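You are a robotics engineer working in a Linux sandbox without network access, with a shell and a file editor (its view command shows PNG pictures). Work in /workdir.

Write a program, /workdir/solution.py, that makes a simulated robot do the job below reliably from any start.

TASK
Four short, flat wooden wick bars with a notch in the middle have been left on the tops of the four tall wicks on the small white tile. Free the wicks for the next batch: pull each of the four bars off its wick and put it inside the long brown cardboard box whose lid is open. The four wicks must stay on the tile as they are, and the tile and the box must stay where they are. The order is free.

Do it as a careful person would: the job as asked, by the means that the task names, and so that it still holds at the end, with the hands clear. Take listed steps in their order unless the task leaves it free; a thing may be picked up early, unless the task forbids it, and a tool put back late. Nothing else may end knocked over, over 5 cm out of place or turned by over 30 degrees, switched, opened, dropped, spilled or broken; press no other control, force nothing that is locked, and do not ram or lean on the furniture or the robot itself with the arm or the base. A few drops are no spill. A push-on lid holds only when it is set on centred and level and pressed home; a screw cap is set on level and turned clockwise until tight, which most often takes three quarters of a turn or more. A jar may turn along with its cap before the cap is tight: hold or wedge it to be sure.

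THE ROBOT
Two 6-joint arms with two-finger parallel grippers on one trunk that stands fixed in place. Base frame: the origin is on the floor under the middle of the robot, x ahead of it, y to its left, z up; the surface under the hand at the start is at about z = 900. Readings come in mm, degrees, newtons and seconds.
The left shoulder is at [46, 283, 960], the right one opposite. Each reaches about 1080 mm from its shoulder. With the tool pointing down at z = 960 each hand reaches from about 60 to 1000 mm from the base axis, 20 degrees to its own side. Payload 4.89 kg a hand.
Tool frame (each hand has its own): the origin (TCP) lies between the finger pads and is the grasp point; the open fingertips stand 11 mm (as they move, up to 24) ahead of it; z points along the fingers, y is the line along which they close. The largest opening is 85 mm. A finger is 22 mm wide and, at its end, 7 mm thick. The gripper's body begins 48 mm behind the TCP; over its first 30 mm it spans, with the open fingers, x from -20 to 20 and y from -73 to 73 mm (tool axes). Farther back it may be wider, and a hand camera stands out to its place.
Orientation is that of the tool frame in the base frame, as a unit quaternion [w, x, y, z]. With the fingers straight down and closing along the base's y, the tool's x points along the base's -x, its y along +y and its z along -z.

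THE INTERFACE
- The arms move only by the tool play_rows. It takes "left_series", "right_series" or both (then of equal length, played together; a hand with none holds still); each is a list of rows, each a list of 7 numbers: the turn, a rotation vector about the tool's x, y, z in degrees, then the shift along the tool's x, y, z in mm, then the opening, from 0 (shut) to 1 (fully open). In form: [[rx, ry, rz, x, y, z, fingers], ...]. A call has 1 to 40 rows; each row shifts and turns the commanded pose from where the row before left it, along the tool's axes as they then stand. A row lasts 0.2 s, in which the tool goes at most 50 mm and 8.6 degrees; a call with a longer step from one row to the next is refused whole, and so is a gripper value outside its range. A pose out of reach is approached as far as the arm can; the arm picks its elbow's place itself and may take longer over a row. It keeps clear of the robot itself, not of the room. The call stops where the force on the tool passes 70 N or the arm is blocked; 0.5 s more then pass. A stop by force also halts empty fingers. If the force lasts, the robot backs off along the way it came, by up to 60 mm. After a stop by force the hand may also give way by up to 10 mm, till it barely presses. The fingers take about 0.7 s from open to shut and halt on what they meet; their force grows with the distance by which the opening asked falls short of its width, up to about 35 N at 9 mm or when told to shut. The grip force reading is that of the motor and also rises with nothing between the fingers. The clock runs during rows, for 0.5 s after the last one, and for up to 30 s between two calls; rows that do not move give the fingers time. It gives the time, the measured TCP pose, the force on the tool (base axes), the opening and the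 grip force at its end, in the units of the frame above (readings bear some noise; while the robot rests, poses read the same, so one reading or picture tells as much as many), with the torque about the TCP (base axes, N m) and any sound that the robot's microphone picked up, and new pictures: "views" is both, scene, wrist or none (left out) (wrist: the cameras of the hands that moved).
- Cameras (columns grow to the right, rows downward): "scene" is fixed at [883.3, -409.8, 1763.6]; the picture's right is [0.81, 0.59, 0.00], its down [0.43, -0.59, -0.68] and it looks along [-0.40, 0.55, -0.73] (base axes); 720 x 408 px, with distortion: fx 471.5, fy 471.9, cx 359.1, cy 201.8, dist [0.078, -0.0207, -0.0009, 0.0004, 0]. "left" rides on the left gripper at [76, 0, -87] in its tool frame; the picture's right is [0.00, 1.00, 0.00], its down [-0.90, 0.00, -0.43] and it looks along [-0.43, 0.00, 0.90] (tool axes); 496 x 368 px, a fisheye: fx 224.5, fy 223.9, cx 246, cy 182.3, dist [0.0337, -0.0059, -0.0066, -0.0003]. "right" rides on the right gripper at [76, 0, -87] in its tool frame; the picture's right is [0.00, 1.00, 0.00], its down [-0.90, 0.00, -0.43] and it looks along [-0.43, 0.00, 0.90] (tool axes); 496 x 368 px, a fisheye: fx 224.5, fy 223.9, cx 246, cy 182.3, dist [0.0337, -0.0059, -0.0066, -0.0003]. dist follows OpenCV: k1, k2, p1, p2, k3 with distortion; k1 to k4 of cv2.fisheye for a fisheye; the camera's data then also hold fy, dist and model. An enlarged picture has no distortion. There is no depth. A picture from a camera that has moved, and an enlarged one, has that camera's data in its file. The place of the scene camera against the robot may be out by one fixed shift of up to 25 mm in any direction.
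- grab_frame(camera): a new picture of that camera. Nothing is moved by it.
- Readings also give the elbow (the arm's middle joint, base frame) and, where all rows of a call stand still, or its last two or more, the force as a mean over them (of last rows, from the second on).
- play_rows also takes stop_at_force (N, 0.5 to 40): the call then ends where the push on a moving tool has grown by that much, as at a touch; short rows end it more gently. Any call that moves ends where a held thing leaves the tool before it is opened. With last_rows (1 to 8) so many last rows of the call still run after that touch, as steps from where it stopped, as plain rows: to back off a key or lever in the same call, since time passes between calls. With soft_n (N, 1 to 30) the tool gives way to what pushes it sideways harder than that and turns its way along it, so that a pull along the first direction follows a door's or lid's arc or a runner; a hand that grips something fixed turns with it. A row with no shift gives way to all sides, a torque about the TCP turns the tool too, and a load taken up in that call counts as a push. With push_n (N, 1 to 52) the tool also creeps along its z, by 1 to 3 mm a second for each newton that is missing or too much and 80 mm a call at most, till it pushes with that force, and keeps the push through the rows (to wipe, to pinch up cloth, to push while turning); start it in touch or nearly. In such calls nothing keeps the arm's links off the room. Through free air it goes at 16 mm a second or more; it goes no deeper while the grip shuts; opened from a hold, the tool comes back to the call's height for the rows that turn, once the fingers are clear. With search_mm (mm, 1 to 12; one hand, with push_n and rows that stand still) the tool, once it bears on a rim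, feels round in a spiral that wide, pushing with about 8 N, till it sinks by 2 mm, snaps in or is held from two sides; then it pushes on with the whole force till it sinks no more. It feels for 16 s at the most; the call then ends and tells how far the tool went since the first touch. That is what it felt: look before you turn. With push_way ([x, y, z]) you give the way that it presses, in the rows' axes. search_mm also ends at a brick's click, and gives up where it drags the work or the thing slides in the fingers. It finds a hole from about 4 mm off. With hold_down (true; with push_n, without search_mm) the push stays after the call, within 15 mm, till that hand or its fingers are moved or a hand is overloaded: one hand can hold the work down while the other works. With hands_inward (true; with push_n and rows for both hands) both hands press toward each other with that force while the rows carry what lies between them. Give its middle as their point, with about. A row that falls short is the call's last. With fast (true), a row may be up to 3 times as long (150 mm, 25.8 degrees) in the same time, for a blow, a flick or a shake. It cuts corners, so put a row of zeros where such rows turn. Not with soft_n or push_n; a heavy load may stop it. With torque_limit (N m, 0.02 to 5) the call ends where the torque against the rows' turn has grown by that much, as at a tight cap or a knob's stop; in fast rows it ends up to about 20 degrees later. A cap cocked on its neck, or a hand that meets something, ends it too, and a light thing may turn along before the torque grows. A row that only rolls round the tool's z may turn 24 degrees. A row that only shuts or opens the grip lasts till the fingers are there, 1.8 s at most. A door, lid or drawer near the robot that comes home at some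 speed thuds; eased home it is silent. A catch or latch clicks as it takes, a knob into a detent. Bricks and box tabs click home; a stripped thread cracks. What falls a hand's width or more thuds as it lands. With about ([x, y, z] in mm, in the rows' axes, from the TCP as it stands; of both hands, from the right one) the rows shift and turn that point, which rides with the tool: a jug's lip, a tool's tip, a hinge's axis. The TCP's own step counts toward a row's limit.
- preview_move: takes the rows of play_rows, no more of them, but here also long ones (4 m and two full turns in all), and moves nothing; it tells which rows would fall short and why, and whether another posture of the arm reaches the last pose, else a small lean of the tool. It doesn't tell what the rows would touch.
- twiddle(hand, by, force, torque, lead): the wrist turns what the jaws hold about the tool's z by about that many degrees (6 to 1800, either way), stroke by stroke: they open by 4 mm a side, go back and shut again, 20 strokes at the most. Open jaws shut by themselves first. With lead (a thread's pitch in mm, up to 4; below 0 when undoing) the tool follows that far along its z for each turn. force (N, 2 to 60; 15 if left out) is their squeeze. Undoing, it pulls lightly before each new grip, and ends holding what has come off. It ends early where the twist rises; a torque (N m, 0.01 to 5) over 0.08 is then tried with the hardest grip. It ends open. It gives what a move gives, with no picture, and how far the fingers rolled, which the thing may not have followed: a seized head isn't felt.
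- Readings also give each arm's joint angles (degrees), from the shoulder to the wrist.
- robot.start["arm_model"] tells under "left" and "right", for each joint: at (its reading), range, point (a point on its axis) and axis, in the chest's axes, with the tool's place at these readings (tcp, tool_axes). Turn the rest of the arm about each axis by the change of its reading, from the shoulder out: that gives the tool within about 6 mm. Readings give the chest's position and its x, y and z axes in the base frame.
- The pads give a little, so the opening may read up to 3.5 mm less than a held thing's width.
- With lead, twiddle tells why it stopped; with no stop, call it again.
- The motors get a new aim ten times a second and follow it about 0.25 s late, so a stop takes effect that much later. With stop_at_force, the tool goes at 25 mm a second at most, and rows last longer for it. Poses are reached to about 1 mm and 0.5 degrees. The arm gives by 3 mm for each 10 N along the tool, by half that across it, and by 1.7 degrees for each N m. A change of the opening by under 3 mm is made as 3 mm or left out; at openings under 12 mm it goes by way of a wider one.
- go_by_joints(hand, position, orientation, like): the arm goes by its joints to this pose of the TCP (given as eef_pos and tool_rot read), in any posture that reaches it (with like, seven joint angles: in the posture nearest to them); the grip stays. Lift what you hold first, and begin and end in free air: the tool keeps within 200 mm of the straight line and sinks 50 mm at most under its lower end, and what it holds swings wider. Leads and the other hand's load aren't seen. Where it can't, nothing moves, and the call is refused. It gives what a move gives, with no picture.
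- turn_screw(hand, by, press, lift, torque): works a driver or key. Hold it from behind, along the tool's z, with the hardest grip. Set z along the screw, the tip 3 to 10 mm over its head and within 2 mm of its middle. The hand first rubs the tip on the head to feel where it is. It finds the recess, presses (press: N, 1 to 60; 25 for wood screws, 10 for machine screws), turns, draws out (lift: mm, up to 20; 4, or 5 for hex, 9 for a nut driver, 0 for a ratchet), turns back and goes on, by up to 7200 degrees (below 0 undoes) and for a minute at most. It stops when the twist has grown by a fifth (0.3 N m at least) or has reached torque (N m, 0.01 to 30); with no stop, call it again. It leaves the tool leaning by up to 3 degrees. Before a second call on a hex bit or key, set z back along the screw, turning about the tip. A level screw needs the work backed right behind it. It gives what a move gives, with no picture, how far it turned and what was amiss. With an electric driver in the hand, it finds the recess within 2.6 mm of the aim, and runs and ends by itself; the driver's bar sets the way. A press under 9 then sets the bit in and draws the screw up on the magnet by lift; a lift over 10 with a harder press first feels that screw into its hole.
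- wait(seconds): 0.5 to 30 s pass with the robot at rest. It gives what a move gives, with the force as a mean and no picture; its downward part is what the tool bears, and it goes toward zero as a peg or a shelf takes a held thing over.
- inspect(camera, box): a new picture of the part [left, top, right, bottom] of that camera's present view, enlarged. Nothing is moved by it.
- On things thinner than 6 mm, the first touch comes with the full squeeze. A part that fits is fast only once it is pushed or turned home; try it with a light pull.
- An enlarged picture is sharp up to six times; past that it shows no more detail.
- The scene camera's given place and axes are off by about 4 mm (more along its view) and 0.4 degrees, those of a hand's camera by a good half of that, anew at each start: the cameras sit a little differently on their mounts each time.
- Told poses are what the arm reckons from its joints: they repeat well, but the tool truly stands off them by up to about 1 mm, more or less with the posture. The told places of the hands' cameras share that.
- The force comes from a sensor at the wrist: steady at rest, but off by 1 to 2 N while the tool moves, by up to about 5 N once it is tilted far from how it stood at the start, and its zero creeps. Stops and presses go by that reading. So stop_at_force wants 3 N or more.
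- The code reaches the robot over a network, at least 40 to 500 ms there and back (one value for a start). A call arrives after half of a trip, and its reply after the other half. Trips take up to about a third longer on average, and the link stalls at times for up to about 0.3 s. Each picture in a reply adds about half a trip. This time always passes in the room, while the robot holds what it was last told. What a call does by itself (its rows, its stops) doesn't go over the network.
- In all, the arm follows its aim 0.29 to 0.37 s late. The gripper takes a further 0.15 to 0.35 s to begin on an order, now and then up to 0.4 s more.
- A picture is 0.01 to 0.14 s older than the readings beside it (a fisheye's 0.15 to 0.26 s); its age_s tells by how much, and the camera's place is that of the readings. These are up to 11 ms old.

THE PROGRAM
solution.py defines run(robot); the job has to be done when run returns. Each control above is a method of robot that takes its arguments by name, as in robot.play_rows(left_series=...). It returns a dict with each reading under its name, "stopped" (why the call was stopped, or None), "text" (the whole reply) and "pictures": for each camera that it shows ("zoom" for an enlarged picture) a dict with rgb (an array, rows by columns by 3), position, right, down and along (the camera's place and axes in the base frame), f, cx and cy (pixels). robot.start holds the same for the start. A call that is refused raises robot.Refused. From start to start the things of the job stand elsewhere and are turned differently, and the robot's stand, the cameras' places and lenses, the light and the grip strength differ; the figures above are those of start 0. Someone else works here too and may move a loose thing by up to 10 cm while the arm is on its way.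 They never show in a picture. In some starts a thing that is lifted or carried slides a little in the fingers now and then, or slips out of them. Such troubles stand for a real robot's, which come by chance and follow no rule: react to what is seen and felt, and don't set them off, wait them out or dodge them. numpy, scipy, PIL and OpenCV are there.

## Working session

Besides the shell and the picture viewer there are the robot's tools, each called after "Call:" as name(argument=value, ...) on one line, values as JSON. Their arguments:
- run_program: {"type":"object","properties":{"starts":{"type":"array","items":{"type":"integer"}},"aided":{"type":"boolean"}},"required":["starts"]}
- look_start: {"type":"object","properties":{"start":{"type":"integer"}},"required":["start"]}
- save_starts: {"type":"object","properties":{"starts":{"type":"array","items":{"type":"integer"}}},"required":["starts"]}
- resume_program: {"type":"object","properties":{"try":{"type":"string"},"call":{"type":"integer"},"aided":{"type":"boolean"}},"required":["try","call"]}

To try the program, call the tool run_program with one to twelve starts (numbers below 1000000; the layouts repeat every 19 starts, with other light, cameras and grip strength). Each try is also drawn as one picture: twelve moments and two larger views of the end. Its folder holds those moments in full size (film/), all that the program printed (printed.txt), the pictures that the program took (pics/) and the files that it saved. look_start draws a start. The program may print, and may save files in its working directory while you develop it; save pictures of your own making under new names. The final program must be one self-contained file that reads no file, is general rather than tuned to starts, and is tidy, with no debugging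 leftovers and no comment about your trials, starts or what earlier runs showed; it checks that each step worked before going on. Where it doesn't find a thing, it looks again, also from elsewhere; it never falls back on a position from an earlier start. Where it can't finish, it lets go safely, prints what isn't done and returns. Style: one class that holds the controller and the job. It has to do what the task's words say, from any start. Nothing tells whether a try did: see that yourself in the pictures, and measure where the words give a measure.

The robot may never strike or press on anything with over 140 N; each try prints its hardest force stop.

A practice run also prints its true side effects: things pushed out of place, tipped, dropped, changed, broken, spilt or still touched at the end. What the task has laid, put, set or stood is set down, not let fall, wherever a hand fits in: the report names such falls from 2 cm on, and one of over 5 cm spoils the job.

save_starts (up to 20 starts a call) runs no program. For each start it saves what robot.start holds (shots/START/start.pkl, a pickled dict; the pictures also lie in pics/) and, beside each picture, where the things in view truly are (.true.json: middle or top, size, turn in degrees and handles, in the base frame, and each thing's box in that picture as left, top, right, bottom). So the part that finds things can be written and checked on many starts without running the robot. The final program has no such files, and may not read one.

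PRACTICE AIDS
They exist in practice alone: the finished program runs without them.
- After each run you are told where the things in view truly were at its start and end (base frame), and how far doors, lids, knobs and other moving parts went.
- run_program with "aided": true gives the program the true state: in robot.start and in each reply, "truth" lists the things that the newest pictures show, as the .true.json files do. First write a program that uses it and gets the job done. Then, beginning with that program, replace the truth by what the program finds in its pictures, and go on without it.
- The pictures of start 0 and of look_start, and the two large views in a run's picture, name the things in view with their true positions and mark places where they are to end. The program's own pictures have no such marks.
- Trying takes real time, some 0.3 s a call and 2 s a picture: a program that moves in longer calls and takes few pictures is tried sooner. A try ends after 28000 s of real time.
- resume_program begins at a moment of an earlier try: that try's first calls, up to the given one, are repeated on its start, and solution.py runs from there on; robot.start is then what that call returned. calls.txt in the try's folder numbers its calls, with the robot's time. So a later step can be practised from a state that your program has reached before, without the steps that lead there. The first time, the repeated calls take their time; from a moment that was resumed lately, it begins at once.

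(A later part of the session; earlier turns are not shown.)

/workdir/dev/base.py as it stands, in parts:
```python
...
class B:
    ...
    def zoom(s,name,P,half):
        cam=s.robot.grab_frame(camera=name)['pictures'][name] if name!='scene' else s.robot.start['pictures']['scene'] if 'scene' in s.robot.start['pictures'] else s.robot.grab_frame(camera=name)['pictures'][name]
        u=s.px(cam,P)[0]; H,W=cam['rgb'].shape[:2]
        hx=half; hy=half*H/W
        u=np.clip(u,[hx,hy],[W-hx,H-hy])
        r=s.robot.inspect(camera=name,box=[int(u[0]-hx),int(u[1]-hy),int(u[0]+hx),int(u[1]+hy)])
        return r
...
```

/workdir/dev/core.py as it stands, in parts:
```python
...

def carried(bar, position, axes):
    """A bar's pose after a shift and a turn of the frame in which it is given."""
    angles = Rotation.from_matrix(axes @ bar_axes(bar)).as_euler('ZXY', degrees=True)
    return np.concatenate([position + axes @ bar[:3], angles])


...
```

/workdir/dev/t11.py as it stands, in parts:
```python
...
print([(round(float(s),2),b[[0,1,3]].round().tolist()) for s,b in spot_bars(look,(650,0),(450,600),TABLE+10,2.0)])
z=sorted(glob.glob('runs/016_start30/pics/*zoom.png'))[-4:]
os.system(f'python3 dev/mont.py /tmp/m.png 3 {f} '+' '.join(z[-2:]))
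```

Call:
run_program(starts=[38,1008,20047,300013,42,5743,77716,650124,46,911])

```text
start 38: the program ran to its end; ended at 229 s after 107 calls; force stops 0; side effects: none; picture: runs/023_start38/film.png
truly, at the start (base frame, mm): wooden wick bar middle [810.0, 11.0, 1058.0], turned -90.0 degrees; two-jar gift box middle [303.0, 25.0, 969.0], turned -88.0 degrees; wooden wick bar middle [871.0, 24.0, 1058.0], turned -90.0 degrees; wooden wick bar middle [815.0, 117.0, 1058.0], turned -90.0 degrees; wooden wick bar middle [865.0, 119.0, 1058.0], turned -90.0 degrees; two-jar gift box lid middle [384.0, 28.0, 1083.0], turned to 125.0 degrees (shut 0.0, open 125.0); candle snuffer middle [485.0, 210.0, 920.0], turned -90.0 degrees; small gift box lid middle [597.0, 325.0, 949.0], turned to -0.0 degrees (shut 0.0, open 125.0); snuffer bell middle [485.0, 90.0, 914.0], turned to 0.2 degrees (shut 0.0, open 85.0); lighter button middle [485.0, -58.0, 923.0], slid to -0.0 (shut 0.0, open 4.0); small gift box middle [600.0, 325.0, 924.0], turned -90.0 degrees; long candle lighter middle [485.0, -91.0, 910.0], turned -90.0 degrees; plastic wax spatula middle [575.0, 30.0, 906.0], turned -90.0 degrees; candle tin middle [662.0, 80.0, 918.0], turned -90.0 degrees
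truly, at the end (base frame, mm): wooden wick bar middle [305.0, 5.0, 935.0], turned -177.0 degrees; two-jar gift box middle [304.0, 23.0, 969.0], turned -87.0 degrees; wooden wick bar middle [305.0, 7.0, 939.0], turned -180.0 degrees; wooden wick bar middle [303.0, 33.0, 935.0], turned -177.0 degrees; wooden wick bar middle [303.0, 35.0, 939.0], turned -177.0 degrees; large star knob middle [726.0, -468.0, 1188.0], turned to 0.0 degrees (shut 0.0, open 180.0); boss head middle [756.0, -463.0, 1183.0], slid to 40.0 (shut 40.0, open 60.0); small star knob middle [783.0, -463.0, 1184.0], turned to 0.0 degrees (shut 0.0, open 180.0); probe arm middle [747.0, -574.0, 1181.0], slid to 25.0 (shut 25.0, open 0.0); temperature probe middle [747.0, -586.0, 1123.0], turned -90.0 degrees; probe cord middle [767.0, -477.0, 1088.0]; glass jar middle [508.0, -560.0, 964.0], turned -90.0 degrees; small gift box lid middle [597.0, 325.0, 949.0], turned to -0.0 degrees (shut 0.0, open 125.0); gold jar lid middle [495.0, -430.0, 908.0], turned -90.0 degrees; gold jar lid middle [506.0, -338.0, 908.0], turned -90.0 degrees
truly, parts that move: two-jar gift box lid turns from 0 (shut) to 125 (open) degrees: 125 at the start, 125 to 125 on the way, 125 at the end; small gift box lid turns from 0 (shut) to 125 (open) degrees: -0 at the start, -0 to -0 on the way, -0 at the end; snuffer bell turns from 0 (shut) to 85 (open) degrees: 0.2 at the start, 0.2 to 0.2 on the way, 0.2 at the end; lighter button slides from 0 (shut) to 4 (open) mm: -0 at the start, -0 to -0 on the way, -0 at the end; large star knob turns from 0 (shut) to 180 (open) degrees: 0 at the start, 0 to 0 on the way, 0 at the end; boss head slides from 40 (shut) to 60 (open) mm: 40 at the start, 40 to 40 on the way, 40 at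 the end; small star knob turns from 0 (shut) to 180 (open) degrees: 0 at the start, 0 to 0 on the way, 0 at the end; probe arm slides from 25 (shut) to 0 (open) mm: 25 at the start, 25 to 25 on the way, 25 at the end
4 of 4 bars were set in the box.

start 1008: the program ran to its end; ended at 253 s after 118 calls; force stops 0; side effects: none; picture: runs/023_start1008/film.png
truly, at the start (base frame, mm): wooden wick bar middle [810.0, -39.0, 1058.0], turned -90.0 degrees; two-jar gift box middle [333.0, -61.0, 969.0], turned -156.0 degrees; wooden wick bar middle [871.0, -26.0, 1058.0], turned -90.0 degrees; wooden wick bar middle [815.0, 67.0, 1058.0], turned -90.0 degrees; wooden wick bar middle [865.0, 69.0, 1058.0], turned -90.0 degrees; two-jar gift box lid middle [366.0, -134.0, 1083.0], turned to 125.0 degrees (shut 0.0, open 125.0); candle snuffer middle [485.0, 160.0, 920.0], turned -90.0 degrees; small gift box lid middle [597.0, 275.0, 949.0], turned to -0.0 degrees (shut 0.0, open 125.0); lighter button middle [485.0, -108.0, 923.0], slid to -0.0 (shut 0.0, open 4.0); long candle lighter middle [485.0, -141.0, 910.0], turned -90.0 degrees; snuffer bell middle [485.0, 40.0, 914.0], turned to 0.2 degrees (shut 0.0, open 85.0); small gift box middle [600.0, 275.0, 924.0], turned -90.0 degrees; gold jar lid middle [506.0, -388.0, 908.0], turned -90.0 degrees; plain jar candle middle [670.0, -280.0, 964.0], turned -90.0 degrees; gold jar lid middle [585.0, -400.0, 908.0], turned -90.0 degrees; large star knob middle [726.0, -518.0, 1188.0], turned to 0.0 degrees (shut 0.0, open 180.0)
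truly, at the end (base frame, mm): wooden wick bar middle [316.0, -69.0, 935.0], turned 114.0 degrees; two-jar gift box middle [333.0, -61.0, 969.0], turned -156.0 degrees; wooden wick bar middle [322.0, -66.0, 939.0], turned 114.0 degrees; wooden wick bar middle [344.0, -56.0, 935.0], turned 114.0 degrees; wooden wick bar middle [342.0, -57.0, 939.0], turned 114.0 degrees; large star knob middle [726.0, -518.0, 1188.0], turned to 0.0 degrees (shut 0.0, open 180.0); boss head middle [756.0, -513.0, 1183.0], slid to 40.0 (shut 40.0, open 60.0); small star knob middle [783.0, -513.0, 1184.0], turned to 0.0 degrees (shut 0.0, open 180.0); two-jar gift box lid middle [366.0, -134.0, 1083.0], turned to 125.0 degrees (shut 0.0, open 125.0); probe arm middle [747.0, -624.0, 1181.0], slid to 25.0 (shut 25.0, open 0.0); temperature probe middle [747.0, -636.0, 1123.0], turned -90.0 degrees; probe cord middle [767.0, -527.0, 1088.0]; gold jar lid middle [506.0, -388.0, 908.0], turned -90.0 degrees; gold jar lid middle [495.0, -480.0, 908.0], turned -90.0 degrees; glass jar middle [508.0, -610.0, 964.0], turned -90.0 degrees
truly, parts that move: two-jar gift box lid turns from 0 (shut) to 125 (open) degrees: 125 at the start, 125 to 125 on the way, 125 at the end; small gift box lid turns from 0 (shut) to 125 (open) degrees: -0 at the start, -0 to -0 on the way, -0 at the end; lighter button slides from 0 (shut) to 4 (open) mm: -0 at the start, -0 to -0 on the way, -0 at the end; snuffer bell turns from 0 (shut) to 85 (open) degrees: 0.2 at the start, 0.2 to 0.2 on the way, 0.2 at the end; large star knob turns from 0 (shut) to 180 (open) degrees: 0 at the start, 0 to 0 on the way, 0 at the end; boss head slides from 40 (shut) to 60 (open) mm: 40 at the start, 40 to 40 on the way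, 40 at the end; small star knob turns from 0 (shut) to 180 (open) degrees: 0 at the start, 0 to 0 on the way, 0 at the end; probe arm slides from 25 (shut) to 0 (open) mm: 25 at the start, 25 to 25 on the way, 25 at the end
4 of 4 bars were set in the box.

start 20047: the program ran to its end; ended at 244 s after 109 calls; force stops 0; side effects: none; picture: runs/023_start20047/film.png
truly, at the start (base frame, mm): wooden wick bar middle [860.0, -39.0, 1058.0], turned -90.0 degrees; two-jar gift box middle [371.0, -59.0, 969.0], turned 153.0 degrees; wooden wick bar middle [921.0, -26.0, 1058.0], turned -90.0 degrees; wooden wick bar middle [865.0, 67.0, 1058.0], turned -90.0 degrees; wooden wick bar middle [915.0, 69.0, 1058.0], turned -90.0 degrees; two-jar gift box lid middle [335.0, -131.0, 1083.0], turned to 125.0 degrees (shut 0.0, open 125.0); small gift box lid middle [647.0, 275.0, 949.0], turned to -0.0 degrees (shut 0.0, open 125.0); candle snuffer middle [535.0, 160.0, 920.0], turned -90.0 degrees; small gift box middle [650.0, 275.0, 924.0], turned -90.0 degrees; snuffer bell middle [535.0, 40.0, 914.0], turned to 0.2 degrees (shut 0.0, open 85.0); plastic wax spatula middle [625.0, -20.0, 906.0], turned -90.0 degrees; lighter button middle [535.0, -108.0, 923.0], slid to -0.0 (shut 0.0, open 4.0); candle tin middle [712.0, 30.0, 918.0], turned -90.0 degrees
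truly, at the end (base frame, mm): two-jar gift box middle [370.0, -59.0, 969.0], turned 153.0 degrees; wooden wick bar middle [354.0, -51.0, 939.0], turned 59.0 degrees; wooden wick bar middle [380.0, -64.0, 935.0], turned 64.0 degrees; wooden wick bar middle [380.0, -64.0, 939.0], turned 63.0 degrees; large star knob middle [776.0, -518.0, 1188.0], turned to 0.0 degrees (shut 0.0, open 180.0); two-jar gift box lid middle [333.0, -131.0, 1083.0], turned to 125.0 degrees (shut 0.0, open 125.0); boss head middle [806.0, -512.0, 1183.0], slid to 40.0 (shut 40.0, open 60.0); small star knob middle [833.0, -513.0, 1184.0], turned to 0.0 degrees (shut 0.0, open 180.0); probe arm middle [797.0, -623.0, 1181.0], slid to 25.0 (shut 25.0, open 0.0)
truly, parts that move: two-jar gift box lid turns from 0 (shut) to 125 (open) degrees: 125 at the start, 125 to 125 on the way, 125 at the end; small gift box lid turns from 0 (shut) to 125 (open) degrees: -0 at the start, -0 to -0 on the way, -0 at the end; snuffer bell turns from 0 (shut) to 85 (open) degrees: 0.2 at the start, 0.2 to 0.2 on the way, 0.2 at the end; lighter button slides from 0 (shut) to 4 (open) mm: -0 at the start, -0 to -0 on the way, -0 at the end; large star knob turns from 0 (shut) to 180 (open) degrees: 0 at the start, 0 to 0 on the way, 0 at the end; boss head slides from 40 (shut) to 60 (open) mm: 40 at the start, 40 to 40 on the way, 40 at the end; small star knob turns from 0 (shut) to 180 (open) degrees: 0 at the start, 0 to 0 on the way, 0 at the end; probe arm slides from 25 (shut) to 0 (open) mm: 25 at the start, 25 to 25 on the way, 25 at the end
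4 of 4 bars were set in the box.

start 300013: the program ran to its end; ended at 227 s after 109 calls; force stops 0; side effects: none; picture: runs/023_start300013/film.png
truly, at the start (base frame, mm): wooden wick bar middle [910.0, -39.0, 1058.0], turned -90.0 degrees; two-jar gift box middle [458.0, -225.0, 969.0], turned -69.0 degrees; wooden wick bar middle [971.0, -26.0, 1058.0], turned -90.0 degrees; wooden wick bar middle [915.0, 67.0, 1058.0], turned -90.0 degrees; wooden wick bar middle [965.0, 69.0, 1058.0], turned -90.0 degrees; two-jar gift box lid middle [533.0, -196.0, 1083.0], turned to 125.0 degrees (shut 0.0, open 125.0); snuffer bell middle [585.0, 40.0, 914.0], turned to 0.2 degrees (shut 0.0, open 85.0); candle snuffer middle [585.0, 160.0, 920.0], turned -90.0 degrees
truly, at the end (base frame, mm): two-jar gift box middle [460.0, -225.0, 969.0], turned -69.0 degrees; wooden wick bar middle [464.0, -235.0, 939.0], turned -160.0 degrees; wooden wick bar middle [455.0, -213.0, 935.0], turned -159.0 degrees; wooden wick bar middle [455.0, -214.0, 939.0], turned -159.0 degrees; two-jar gift box lid middle [535.0, -196.0, 1083.0], turned to 125.0 degrees (shut 0.0, open 125.0); large star knob middle [826.0, -518.0, 1188.0], turned to 0.0 degrees (shut 0.0, open 180.0)
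truly, parts that move: two-jar gift box lid turns from 0 (shut) to 125 (open) degrees: 125 at the start, 125 to 125 on the way, 125 at the end; snuffer bell turns from 0 (shut) to 85 (open) degrees: 0.2 at the start, 0.2 to 0.2 on the way, 0.2 at the end; large star knob turns from 0 (shut) to 180 (open) degrees: 0 at the start, 0 to 0 on the way, 0 at the end; lighter button slides from 0 (shut) to 4 (open) mm: -0 at the start, -0 to -0 on the way, -0 at the end; tall gift box lid turns from 0 (shut) to 125 (open) degrees: -0 at the start, -0 to -0 on the way, -0 at the end; small gift box lid turns from 0 (shut) to 125 (open) degrees: -0 at the start, -0 to -0 on the way, -0 at the end
4 of 4 bars were set in the box.

start 42: the program ran to its end; ended at 255 s after 111 calls; force stops 0; side effects: none; picture: runs/023_start42/film.png
truly, at the start (base frame, mm): wooden wick bar middle [810.0, 61.0, 1058.0], turned -90.0 degrees; two-jar gift box middle [370.0, -100.0, 969.0], turned 79.0 degrees; wooden wick bar middle [871.0, 74.0, 1058.0], turned -90.0 degrees; wooden wick bar middle [815.0, 167.0, 1058.0], turned -90.0 degrees; wooden wick bar middle [865.0, 169.0, 1058.0], turned -90.0 degrees; two-jar gift box lid middle [291.0, -85.0, 1083.0], turned to 125.0 degrees (shut 0.0, open 125.0); lighter button middle [485.0, -8.0, 923.0], slid to -0.0 (shut 0.0, open 4.0); gold jar lid middle [506.0, -288.0, 908.0], turned -90.0 degrees; candle snuffer middle [485.0, 260.0, 920.0], turned -90.0 degrees; long candle lighter middle [485.0, -41.0, 910.0], turned -90.0 degrees; snuffer bell middle [485.0, 140.0, 914.0], turned to 0.2 degrees (shut 0.0, open 85.0); plain jar candle middle [670.0, -180.0, 964.0], turned -90.0 degrees; gold jar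 lid middle [585.0, -300.0, 908.0], turned -90.0 degrees; small gift box lid middle [597.0, 375.0, 949.0], turned to -0.0 degrees (shut 0.0, open 125.0); large star knob middle [726.0, -418.0, 1188.0], turned to 0.0 degrees (shut 0.0, open 180.0); candle tin middle [678.0, -75.0, 918.0], turned -90.0 degrees
truly, at the end (base frame, mm): wooden wick bar middle [373.0, -82.0, 935.0], turned -11.0 degrees; two-jar gift box middle [370.0, -97.0, 969.0], turned 80.0 degrees; wooden wick bar middle [373.0, -83.0, 939.0], turned -14.0 degrees; wooden wick bar middle [368.0, -109.0, 935.0], turned -10.0 degrees; wooden wick bar middle [368.0, -110.0, 939.0], turned -11.0 degrees; large star knob middle [726.0, -418.0, 1188.0], turned to 0.0 degrees (shut 0.0, open 180.0); boss head middle [756.0, -413.0, 1183.0], slid to 40.0 (shut 40.0, open 60.0); probe arm middle [747.0, -524.0, 1181.0], slid to 25.0 (shut 25.0, open 0.0); small star knob middle [783.0, -413.0, 1184.0], turned to 0.0 degrees (shut 0.0, open 180.0); temperature probe middle [747.0, -536.0, 1123.0], turned -90.0 degrees; glass jar middle [508.0, -510.0, 964.0], turned -90.0 degrees; probe cord middle [767.0, -427.0, 1088.0]; small gift box lid middle [597.0, 375.0, 949.0], turned to -0.0 degrees (shut 0.0, open 125.0); gold jar lid middle [495.0, -380.0, 908.0], turned -90.0 degrees; glass beaker middle [742.0, -557.0, 1059.0], turned -93.0 degrees
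truly, parts that move: two-jar gift box lid turns from 0 (shut) to 125 (open) degrees: 125 at the start, 125 to 125 on the way, 125 at the end; lighter button slides from 0 (shut) to 4 (open) mm: -0 at the start, -0 to -0 on the way, -0 at the end; snuffer bell turns from 0 (shut) to 85 (open) degrees: 0.2 at the start, 0.2 to 0.2 on the way, 0.2 at the end; small gift box lid turns from 0 (shut) to 125 (open) degrees: -0 at the start, -0 to -0 on the way, -0 at the end; large star knob turns from 0 (shut) to 180 (open) degrees: 0 at the start, 0 to 0 on the way, 0 at the end; boss head slides from 40 (shut) to 60 (open) mm: 40 at the start, 40 to 40 on the way, 40 at the end; probe arm slides from 25 (shut) to 0 (open) mm: 25 at the start, 25 to 25 on the way, 25 at the end; small star knob turns from 0 (shut) to 180 (open) degrees: 0 at the start, 0 to 0 on the way, 0 at the end
4 of 4 bars were set in the box.

start 5743: the program ran to its end; ended at 247 s after 125 calls; force stops 0; side effects: none; picture: runs/023_start5743/film.png
truly, at the start (base frame, mm): wooden wick bar middle [810.0, 111.0, 1058.0], turned -90.0 degrees; two-jar gift box middle [289.0, 73.0, 969.0], turned 176.0 degrees; wooden wick bar middle [871.0, 124.0, 1058.0], turned -90.0 degrees; wooden wick bar middle [815.0, 217.0, 1058.0], turned -90.0 degrees; wooden wick bar middle [865.0, 219.0, 1058.0], turned -90.0 degrees; two-jar gift box lid middle [284.0, -7.0, 1083.0], turned to 124.8 degrees (shut 0.0, open 125.0); lighter button middle [485.0, 42.0, 923.0], slid to -0.0 (shut 0.0, open 4.0); long candle lighter middle [485.0, 9.0, 910.0], turned -90.0 degrees; gold jar lid middle [506.0, -238.0, 908.0], turned -90.0 degrees; snuffer bell middle [485.0, 190.0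, 914.0], turned to 0.2 degrees (shut 0.0, open 85.0); candle snuffer middle [485.0, 310.0, 920.0], turned -90.0 degrees; plain jar candle middle [670.0, -130.0, 964.0], turned -90.0 degrees; gold jar lid middle [585.0, -250.0, 908.0], turned -90.0 degrees; small gift box lid middle [597.0, 425.0, 949.0], turned to -0.0 degrees (shut 0.0, open 125.0); plastic wax spatula middle [575.0, 130.0, 906.0], turned -90.0 degrees; gold jar lid middle [495.0, -330.0, 908.0], turned -90.0 degrees
truly, at the end (base frame, mm): wooden wick bar middle [272.0, 74.0, 936.0], turned 84.0 degrees; two-jar gift box middle [289.0, 73.0, 969.0], turned 176.0 degrees; wooden wick bar middle [276.0, 74.0, 939.0], turned 86.0 degrees; wooden wick bar middle [299.0, 73.0, 935.0], turned 86.0 degrees; large star knob middle [726.0, -368.0, 1188.0], turned to 0.0 degrees (shut 0.0, open 180.0); probe arm middle [747.0, -474.0, 1181.0], slid to 25.0 (shut 25.0, open 0.0); boss head middle [756.0, -363.0, 1183.0], slid to 40.0 (shut 40.0, open 60.0); temperature probe middle [747.0, -486.0, 1123.0], turned -90.0 degrees; small star knob middle [783.0, -363.0, 1184.0], turned to 0.0 degrees (shut 0.0, open 180.0); glass jar middle [508.0, -460.0, 964.0], turned -90.0 degrees; probe cord middle [767.0, -377.0, 1088.0]; small gift box lid middle [597.0, 425.0, 949.0], turned to -0.0 degrees (shut 0.0, open 125.0); glass beaker middle [742.0, -507.0, 1059.0], turned -93.0 degrees; candle snuffer middle [485.0, 310.0, 920.0], turned -90.0 degrees; sooty jar candle middle [553.0, -549.0, 961.0], turned -90.0 degrees; gold jar lid middle [495.0, -330.0, 908.0], turned -90.0 degrees
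truly, parts that move: two-jar gift box lid turns from 0 (shut) to 125 (open) degrees: 124.8 at the start, 124.8 to 125 on the way, 125 at the end; lighter button slides from 0 (shut) to 4 (open) mm: -0 at the start, -0 to -0 on the way, -0 at the end; snuffer bell turns from 0 (shut) to 85 (open) degrees: 0.2 at the start, 0.2 to 0.2 on the way, 0.2 at the end; small gift box lid turns from 0 (shut) to 125 (open) degrees: -0 at the start, -0 to -0 on the way, -0 at the end; large star knob turns from 0 (shut) to 180 (open) degrees: 0 at the start, 0 to 0 on the way, 0 at the end; probe arm slides from 25 (shut) to 0 (open) mm: 25 at the start, 25 to 25 on the way, 25 at the end; boss head slides from 40 (shut) to 60 (open) mm: 40 at the start, 40 to 40 on the way, 40 at the end; small star knob turns from 0 (shut) to 180 (open) degrees: 0 at the start, 0 to 0 on the way, 0 at the end
4 of 4 bars were set in the box.

start 77716: the program ran to its end; ended at 254 s after 117 calls; force stops 0; side effects: none; picture: runs/023_start77716/film.png
truly, at the start (base frame, mm): wooden wick bar middle [910.0, 11.0, 1058.0], turned -90.0 degrees; two-jar gift box middle [421.0, 34.0, 969.0], turned 138.0 degrees; wooden wick bar middle [971.0, 24.0, 1058.0], turned -90.0 degrees; wooden wick bar middle [915.0, 117.0, 1058.0], turned -90.0 degrees; wooden wick bar middle [965.0, 119.0, 1058.0], turned -90.0 degrees; two-jar gift box lid middle [367.0, -26.0, 1083.0], turned to 125.0 degrees (shut 0.0, open 125.0); candle snuffer middle [585.0, 210.0, 920.0], turned -90.0 degrees; snuffer bell middle [585.0, 90.0, 914.0], turned to 0.2 degrees (shut 0.0, open 85.0); lighter button middle [585.0, -58.0, 923.0], slid to -0.0 (shut 0.0, open 4.0); long candle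 lighter middle [585.0, -91.0, 910.0], turned -90.0 degrees; small gift box lid middle [697.0, 325.0, 949.0], turned to -0.0 degrees (shut 0.0, open 125.0)
truly, at the end (base frame, mm): wooden wick bar middle [408.0, 44.0, 935.0], turned 48.0 degrees; two-jar gift box middle [419.0, 34.0, 969.0], turned 138.0 degrees; wooden wick bar middle [411.0, 41.0, 939.0], turned 49.0 degrees; wooden wick bar middle [427.0, 27.0, 939.0], turned 47.0 degrees; large star knob middle [826.0, -468.0, 1188.0], turned to 0.0 degrees (shut 0.0, open 180.0); boss head middle [856.0, -463.0, 1183.0], slid to 40.0 (shut 40.0, open 60.0)
truly, parts that move: two-jar gift box lid turns from 0 (shut) to 125 (open) degrees: 125 at the start, 125 to 125 on the way, 125 at the end; snuffer bell turns from 0 (shut) to 85 (open) degrees: 0.2 at the start, 0.2 to 0.2 on the way, 0.2 at the end; lighter button slides from 0 (shut) to 4 (open) mm: -0 at the start, -0 to -0 on the way, -0 at the end; small gift box lid turns from 0 (shut) to 125 (open) degrees: -0 at the start, -0 to -0 on the way, -0 at the end; large star knob turns from 0 (shut) to 180 (open) degrees: 0 at the start, 0 to 0 on the way, 0 at the end; boss head slides from 40 (shut) to 60 (open) mm: 40 at the start, 40 to 40 on the way, 40 at the end; tall gift box lid turns from 0 (shut) to 125 (open) degrees: -0 at the start, -0 to -0 on the way, -0 at the end
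4 of 4 bars were set in the box.

start 650124: the program ran to its end; ended at 248 s after 119 calls; force stops 0; side effects: none; picture: runs/023_start650124/film.png
truly, at the start (base frame, mm): wooden wick bar middle [810.0, -39.0, 1058.0], turned -90.0 degrees; two-jar gift box middle [333.0, -61.0, 969.0], turned -156.0 degrees; wooden wick bar middle [871.0, -26.0, 1058.0], turned -90.0 degrees; wooden wick bar middle [815.0, 67.0, 1058.0], turned -90.0 degrees; wooden wick bar middle [865.0, 69.0, 1058.0], turned -90.0 degrees; two-jar gift box lid middle [366.0, -134.0, 1083.0], turned to 125.0 degrees (shut 0.0, open 125.0); lighter button middle [485.0, -108.0, 923.0], slid to -0.0 (shut 0.0, open 4.0); candle snuffer middle [485.0, 160.0, 920.0], turned -90.0 degrees; snuffer bell middle [485.0, 40.0, 914.0], turned to 0.2 degrees (shut 0.0, open 85.0); long candle lighter middle [485.0, -141.0, 910.0], turned -90.0 degrees
truly, at the end (base frame, mm): wooden wick bar middle [316.0, -69.0, 935.0], turned 114.0 degrees; two-jar gift box middle [333.0, -61.0, 969.0], turned -156.0 degrees; wooden wick bar middle [323.0, -66.0, 939.0], turned 114.0 degrees; wooden wick bar middle [343.0, -57.0, 935.0], turned 114.0 degrees; wooden wick bar middle [342.0, -57.0, 939.0], turned 114.0 degrees; large star knob middle [726.0, -518.0, 1188.0], turned to 0.0 degrees (shut 0.0, open 180.0); boss head middle [756.0, -512.0, 1183.0], slid to 40.0 (shut 40.0, open 60.0); small star knob middle [783.0, -513.0, 1184.0], turned to 0.0 degrees (shut 0.0, open 180.0); two-jar gift box lid middle [366.0, -135.0, 1083.0], turned to 125.0 degrees (shut 0.0, open 125.0); probe arm middle [747.0, -623.0, 1181.0], slid to 25.0 (shut 25.0, open 0.0); temperature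 probe middle [747.0, -636.0, 1123.0], turned -90.0 degrees; probe cord middle [767.0, -526.0, 1088.0]; gold jar lid middle [506.0, -388.0, 908.0], turned -90.0 degrees; gold jar lid middle [495.0, -480.0, 908.0], turned -90.0 degrees; glass jar middle [508.0, -609.0, 964.0], turned -90.0 degrees
truly, parts that move: two-jar gift box lid turns from 0 (shut) to 125 (open) degrees: 125 at the start, 125 to 125 on the way, 125 at the end; lighter button slides from 0 (shut) to 4 (open) mm: -0 at the start, -0 to -0 on the way, -0 at the end; snuffer bell turns from 0 (shut) to 85 (open) degrees: 0.2 at the start, 0.2 to 0.2 on the way, 0.2 at the end; large star knob turns from 0 (shut) to 180 (open) degrees: 0 at the start, 0 to 0 on the way, 0 at the end; boss head slides from 40 (shut) to 60 (open) mm: 40 at the start, 40 to 40 on the way, 40 at the end; small star knob turns from 0 (shut) to 180 (open) degrees: 0 at the start, 0 to 0 on the way, 0 at the end; probe arm slides from 25 (shut) to 0 (open) mm: 25 at the start, 25 to 25 on the way, 25 at the end; tall gift box lid turns from 0 (shut) to 125 (open) degrees: -0 at the start, -0 to -0 on the way, -0 at the end
4 of 4 bars were set in the box.

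start 46: the program ran to its end; ended at 272 s after 109 calls; force stops 0; side effects: none; picture: runs/023_start46/film.png
truly, at the start (base frame, mm): wooden wick bar middle [810.0, 61.0, 1058.0], turned -90.0 degrees; two-jar gift box middle [321.0, -110.0, 969.0], turned 180.0 degrees; wooden wick bar middle [871.0, 74.0, 1058.0], turned -90.0 degrees; wooden wick bar middle [815.0, 167.0, 1058.0], turned -90.0 degrees; wooden wick bar middle [865.0, 169.0, 1058.0], turned -90.0 degrees; two-jar gift box lid middle [321.0, -191.0, 1083.0], turned to 125.0 degrees (shut 0.0, open 125.0); candle snuffer middle [485.0, 260.0, 920.0], turned -90.0 degrees; small gift box lid middle [597.0, 375.0, 949.0], turned to -0.0 degrees (shut 0.0, open 125.0); snuffer bell middle [485.0, 140.0, 914.0], turned to 0.2 degrees (shut 0.0, open 85.0); small gift box middle [600.0, 375.0, 924.0], turned -90.0 degrees; plastic wax spatula middle [575.0, 80.0, 906.0], turned -90.0 degrees; candle tin middle [662.0, 130.0, 918.0], turned -90.0 degrees; lighter button middle [485.0, -8.0, 923.0], slid to -0.0 (shut 0.0, open 4.0); long candle lighter middle [485.0, -41.0, 910.0], turned -90.0 degrees; tabbed wick middle [815.0, 167.0, 982.0], turned -90.0 degrees; gold jar lid middle [506.0, -288.0, 908.0], turned -90.0 degrees
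truly, at the end (base frame, mm): wooden wick bar middle [302.0, -110.0, 935.0], turned 90.0 degrees; two-jar gift box middle [321.0, -110.0, 969.0], turned 180.0 degrees; wooden wick bar middle [307.0, -110.0, 939.0], turned 89.0 degrees; wooden wick bar middle [329.0, -110.0, 935.0], turned 90.0 degrees; wooden wick bar middle [330.0, -110.0, 939.0], turned 89.0 degrees; large star knob middle [726.0, -418.0, 1188.0], turned to 0.0 degrees (shut 0.0, open 180.0); boss head middle [756.0, -413.0, 1183.0], slid to 40.0 (shut 40.0, open 60.0); probe arm middle [747.0, -524.0, 1181.0], slid to 25.0 (shut 25.0, open 0.0); two-jar gift box lid middle [321.0, -191.0, 1083.0], turned to 125.0 degrees (shut 0.0, open 125.0); small star knob middle [783.0, -413.0, 1184.0], turned to 0.0 degrees (shut 0.0, open 180.0); temperature probe middle [747.0, -536.0, 1123.0], turned -90.0 degrees; glass jar middle [508.0, -510.0, 964.0], turned -90.0 degrees; probe cord middle [767.0, -427.0, 1088.0]; small gift box lid middle [597.0, 375.0, 949.0], turned to -0.0 degrees (shut 0.0, open 125.0); gold jar lid middle [495.0, -380.0, 908.0], turned -90.0 degrees; glass beaker middle [742.0, -557.0, 1059.0], turned -93.0 degrees
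truly, parts that move: two-jar gift box lid turns from 0 (shut) to 125 (open) degrees: 125 at the start, 125 to 125 on the way, 125 at the end; small gift box lid turns from 0 (shut) to 125 (open) degrees: -0 at the start, -0 to -0 on the way, -0 at the end; snuffer bell turns from 0 (shut) to 85 (open) degrees: 0.2 at the start, 0.2 to 0.2 on the way, 0.2 at the end; lighter button slides from 0 (shut) to 4 (open) mm: -0 at the start, -0 to -0 on the way, -0 at the end; large star knob turns from 0 (shut) to 180 (open) degrees: 0 at the start, 0 to 0 on the way, 0 at the end; boss head slides from 40 (shut) to 60 (open) mm: 40 at the start, 40 to 40 on the way, 40 at the end; probe arm slides from 25 (shut) to 0 (open) mm: 25 at the start, 25 to 25 on the way, 25 at the end; small star knob turns from 0 (shut) to 180 (open) degrees: 0 at the start, 0 to 0 on the way, 0 at the end
4 of 4 bars were set in the box.

start 911: the program ran to its end; ended at 230 s after 109 calls; force stops 0; side effects: none; picture: runs/023_start911/film.png
truly, at the start (base frame, mm): wooden wick bar middle [860.0, 111.0, 1058.0], turned -90.0 degrees; two-jar gift box middle [382.0, 2.0, 969.0], turned -174.0 degrees; wooden wick bar middle [921.0, 124.0, 1058.0], turned -90.0 degrees; wooden wick bar middle [865.0, 217.0, 1058.0], turned -90.0 degrees; wooden wick bar middle [915.0, 219.0, 1058.0], turned -90.0 degrees; two-jar gift box lid middle [391.0, -78.0, 1083.0], turned to 125.0 degrees (shut 0.0, open 125.0); candle snuffer middle [535.0, 310.0, 920.0], turned -90.0 degrees; snuffer bell middle [535.0, 190.0, 914.0], turned to 0.2 degrees (shut 0.0, open 85.0); lighter button middle [535.0, 42.0, 923.0], slid to -0.0 (shut 0.0, open 4.0)
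truly, at the end (base frame, mm): wooden wick bar middle [364.0, 0.0, 935.0], turned 96.0 degrees; two-jar gift box middle [382.0, 2.0, 969.0], turned -174.0 degrees; wooden wick bar middle [368.0, 0.0, 939.0], turned 95.0 degrees; wooden wick bar middle [392.0, 3.0, 935.0], turned 96.0 degrees; wooden wick bar middle [392.0, 3.0, 939.0], turned 96.0 degrees; large star knob middle [776.0, -368.0, 1188.0], turned to 0.0 degrees (shut 0.0, open 180.0); probe arm middle [797.0, -474.0, 1181.0], slid to 25.0 (shut 25.0, open 0.0); boss head middle [806.0, -363.0, 1183.0], slid to 40.0 (shut 40.0, open 60.0); temperature probe middle [797.0, -486.0, 1123.0], turned -90.0 degrees; glass jar middle [558.0, -460.0, 964.0], turned -90.0 degrees; small star knob middle [833.0, -363.0, 1184.0], turned to 0.0 degrees (shut 0.0, open 180.0); two-jar gift box lid middle [390.0, -78.0, 1083.0], turned to 125.0 degrees (shut 0.0, open 125.0); candle snuffer middle [535.0, 310.0, 920.0], turned -90.0 degrees; small gift box lid middle [647.0, 425.0, 949.0], turned to -0.0 degrees (shut 0.0, open 125.0)
truly, parts that move: two-jar gift box lid turns from 0 (shut) to 125 (open) degrees: 125 at the start, 125 to 125 on the way, 125 at the end; snuffer bell turns from 0 (shut) to 85 (open) degrees: 0.2 at the start, 0.2 to 0.2 on the way, 0.2 at the end; lighter button slides from 0 (shut) to 4 (open) mm: -0 at the start, -0 to -0 on the way, -0 at the end; large star knob turns from 0 (shut) to 180 (open) degrees: 0 at the start, 0 to 0 on the way, 0 at the end; probe arm slides from 25 (shut) to 0 (open) mm: 25 at the start, 25 to 25 on the way, 25 at the end; boss head slides from 40 (shut) to 60 (open) mm: 40 at the start, 40 to 40 on the way, 40 at the end; small star knob turns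 from 0 (shut) to 180 (open) degrees: 0 at the start, 0 to 0 on the way, 0 at the end; tall gift box lid turns from 0 (shut) to 125 (open) degrees: -0 at the start, -0 to -0 on the way, -0 at the end
4 of 4 bars were set in the box.
```

```bash
cd /workdir && cat > dev/ends.py <<'EOF'
import sys,glob,cv2,numpy as np
tiles=[]
for d in sorted(glob.glob(f'runs/{sys.argv[1]}_start*')):
    z=sorted(glob.glob(d+'/pics/*zoom.png'))[-2:]
    a,b=(cv2.imread(f) for f in z); h,w=a.shape[:2]
    a=a[int(.12*h):int(.72*h),int(.2*w):int(.8*w)]; a=(255*(a/255.)**0.65).astype(np.uint8)
    t=np.vstack([cv2.resize(a,(320,320)),cv2.resize(b[:int(.75*b.shape[0])],(320,240))])
    cv2.putText(t,d.split('start')[1],(4,18),0,0.6,(255,255,0),2); tiles.append(t)
while len(tiles)%5: tiles.append(0*tiles[0])
cv2.imwrite('/tmp/ends.png',np.vstack([np.hstack(tiles[i:i+5]) for i in range(0,len(tiles),5)]))
EOF
python dev/ends.py 023
```

```text
(no output)
```

View /tmp/ends.png

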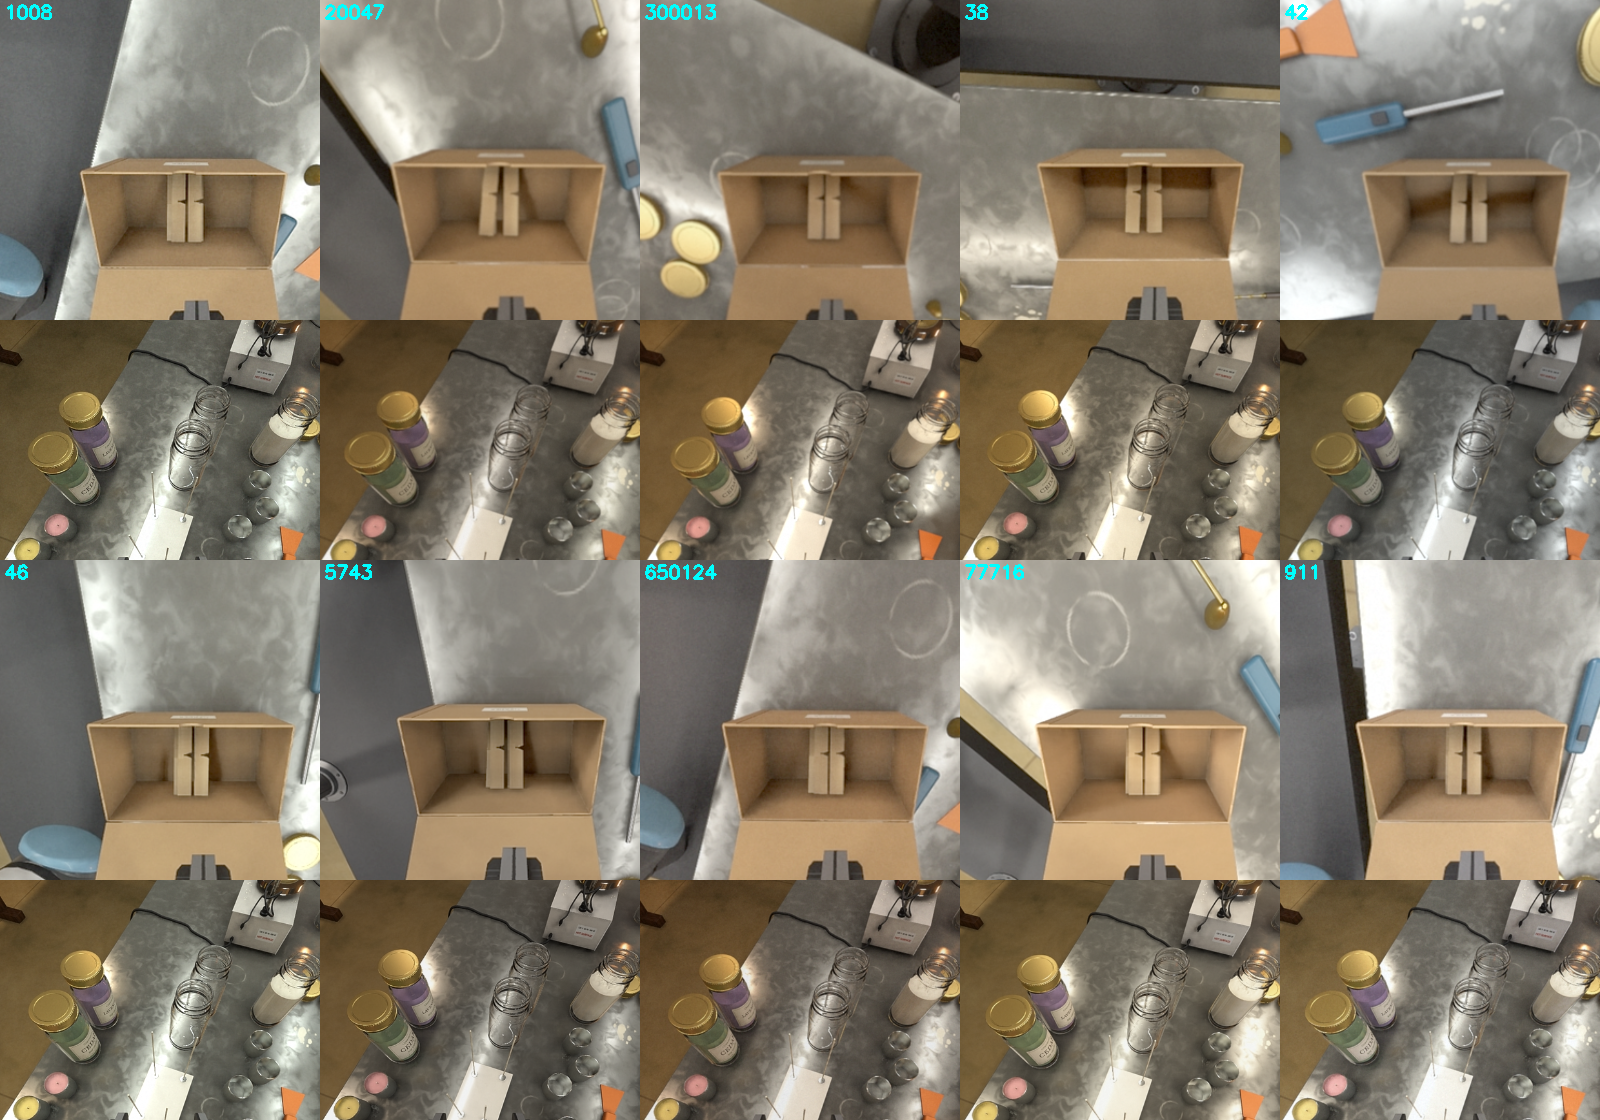

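```bash
cd /workdir && python - <<'EOF'
import glob,cv2,json,numpy as np
z=sorted(glob.glob('runs/023_start5743/pics/*zoom.png'))
box=[f for f in z if json.load(open(f[:-4]+'.json'))['position'][0]<420 and json.load(open(f[:-4]+'.json'))['f']<330]
print([f[-12:] for f in box])
T=[]
for f in box[-8:]:
    a=cv2.imread(f); h,w=a.shape[:2]; a=a[int(.33*h):int(.66*h),int(.42*w):int(.62*w)]
    a=cv2.resize((255*(a/255.)**0.65).astype(np.uint8),(300,495),interpolation=cv2.INTER_CUBIC); cv2.putText(a,f[-12:-9],(4,18),0,0.6,(255,255,0),2); T.append(a)
while len(T)%4: T.append(0*T[0])
cv2.imwrite('/tmp/c.png',np.vstack([np.hstack(T[i:i+4]) for i in range(0,len(T),4)]))
EOF
```

```text
['005_zoom.png', '032_zoom.png', '044_zoom.png', '074_zoom.png', '085_zoom.png', '109_zoom.png', '119_zoom.png', '142_zoom.png', '151_zoom.png']
```

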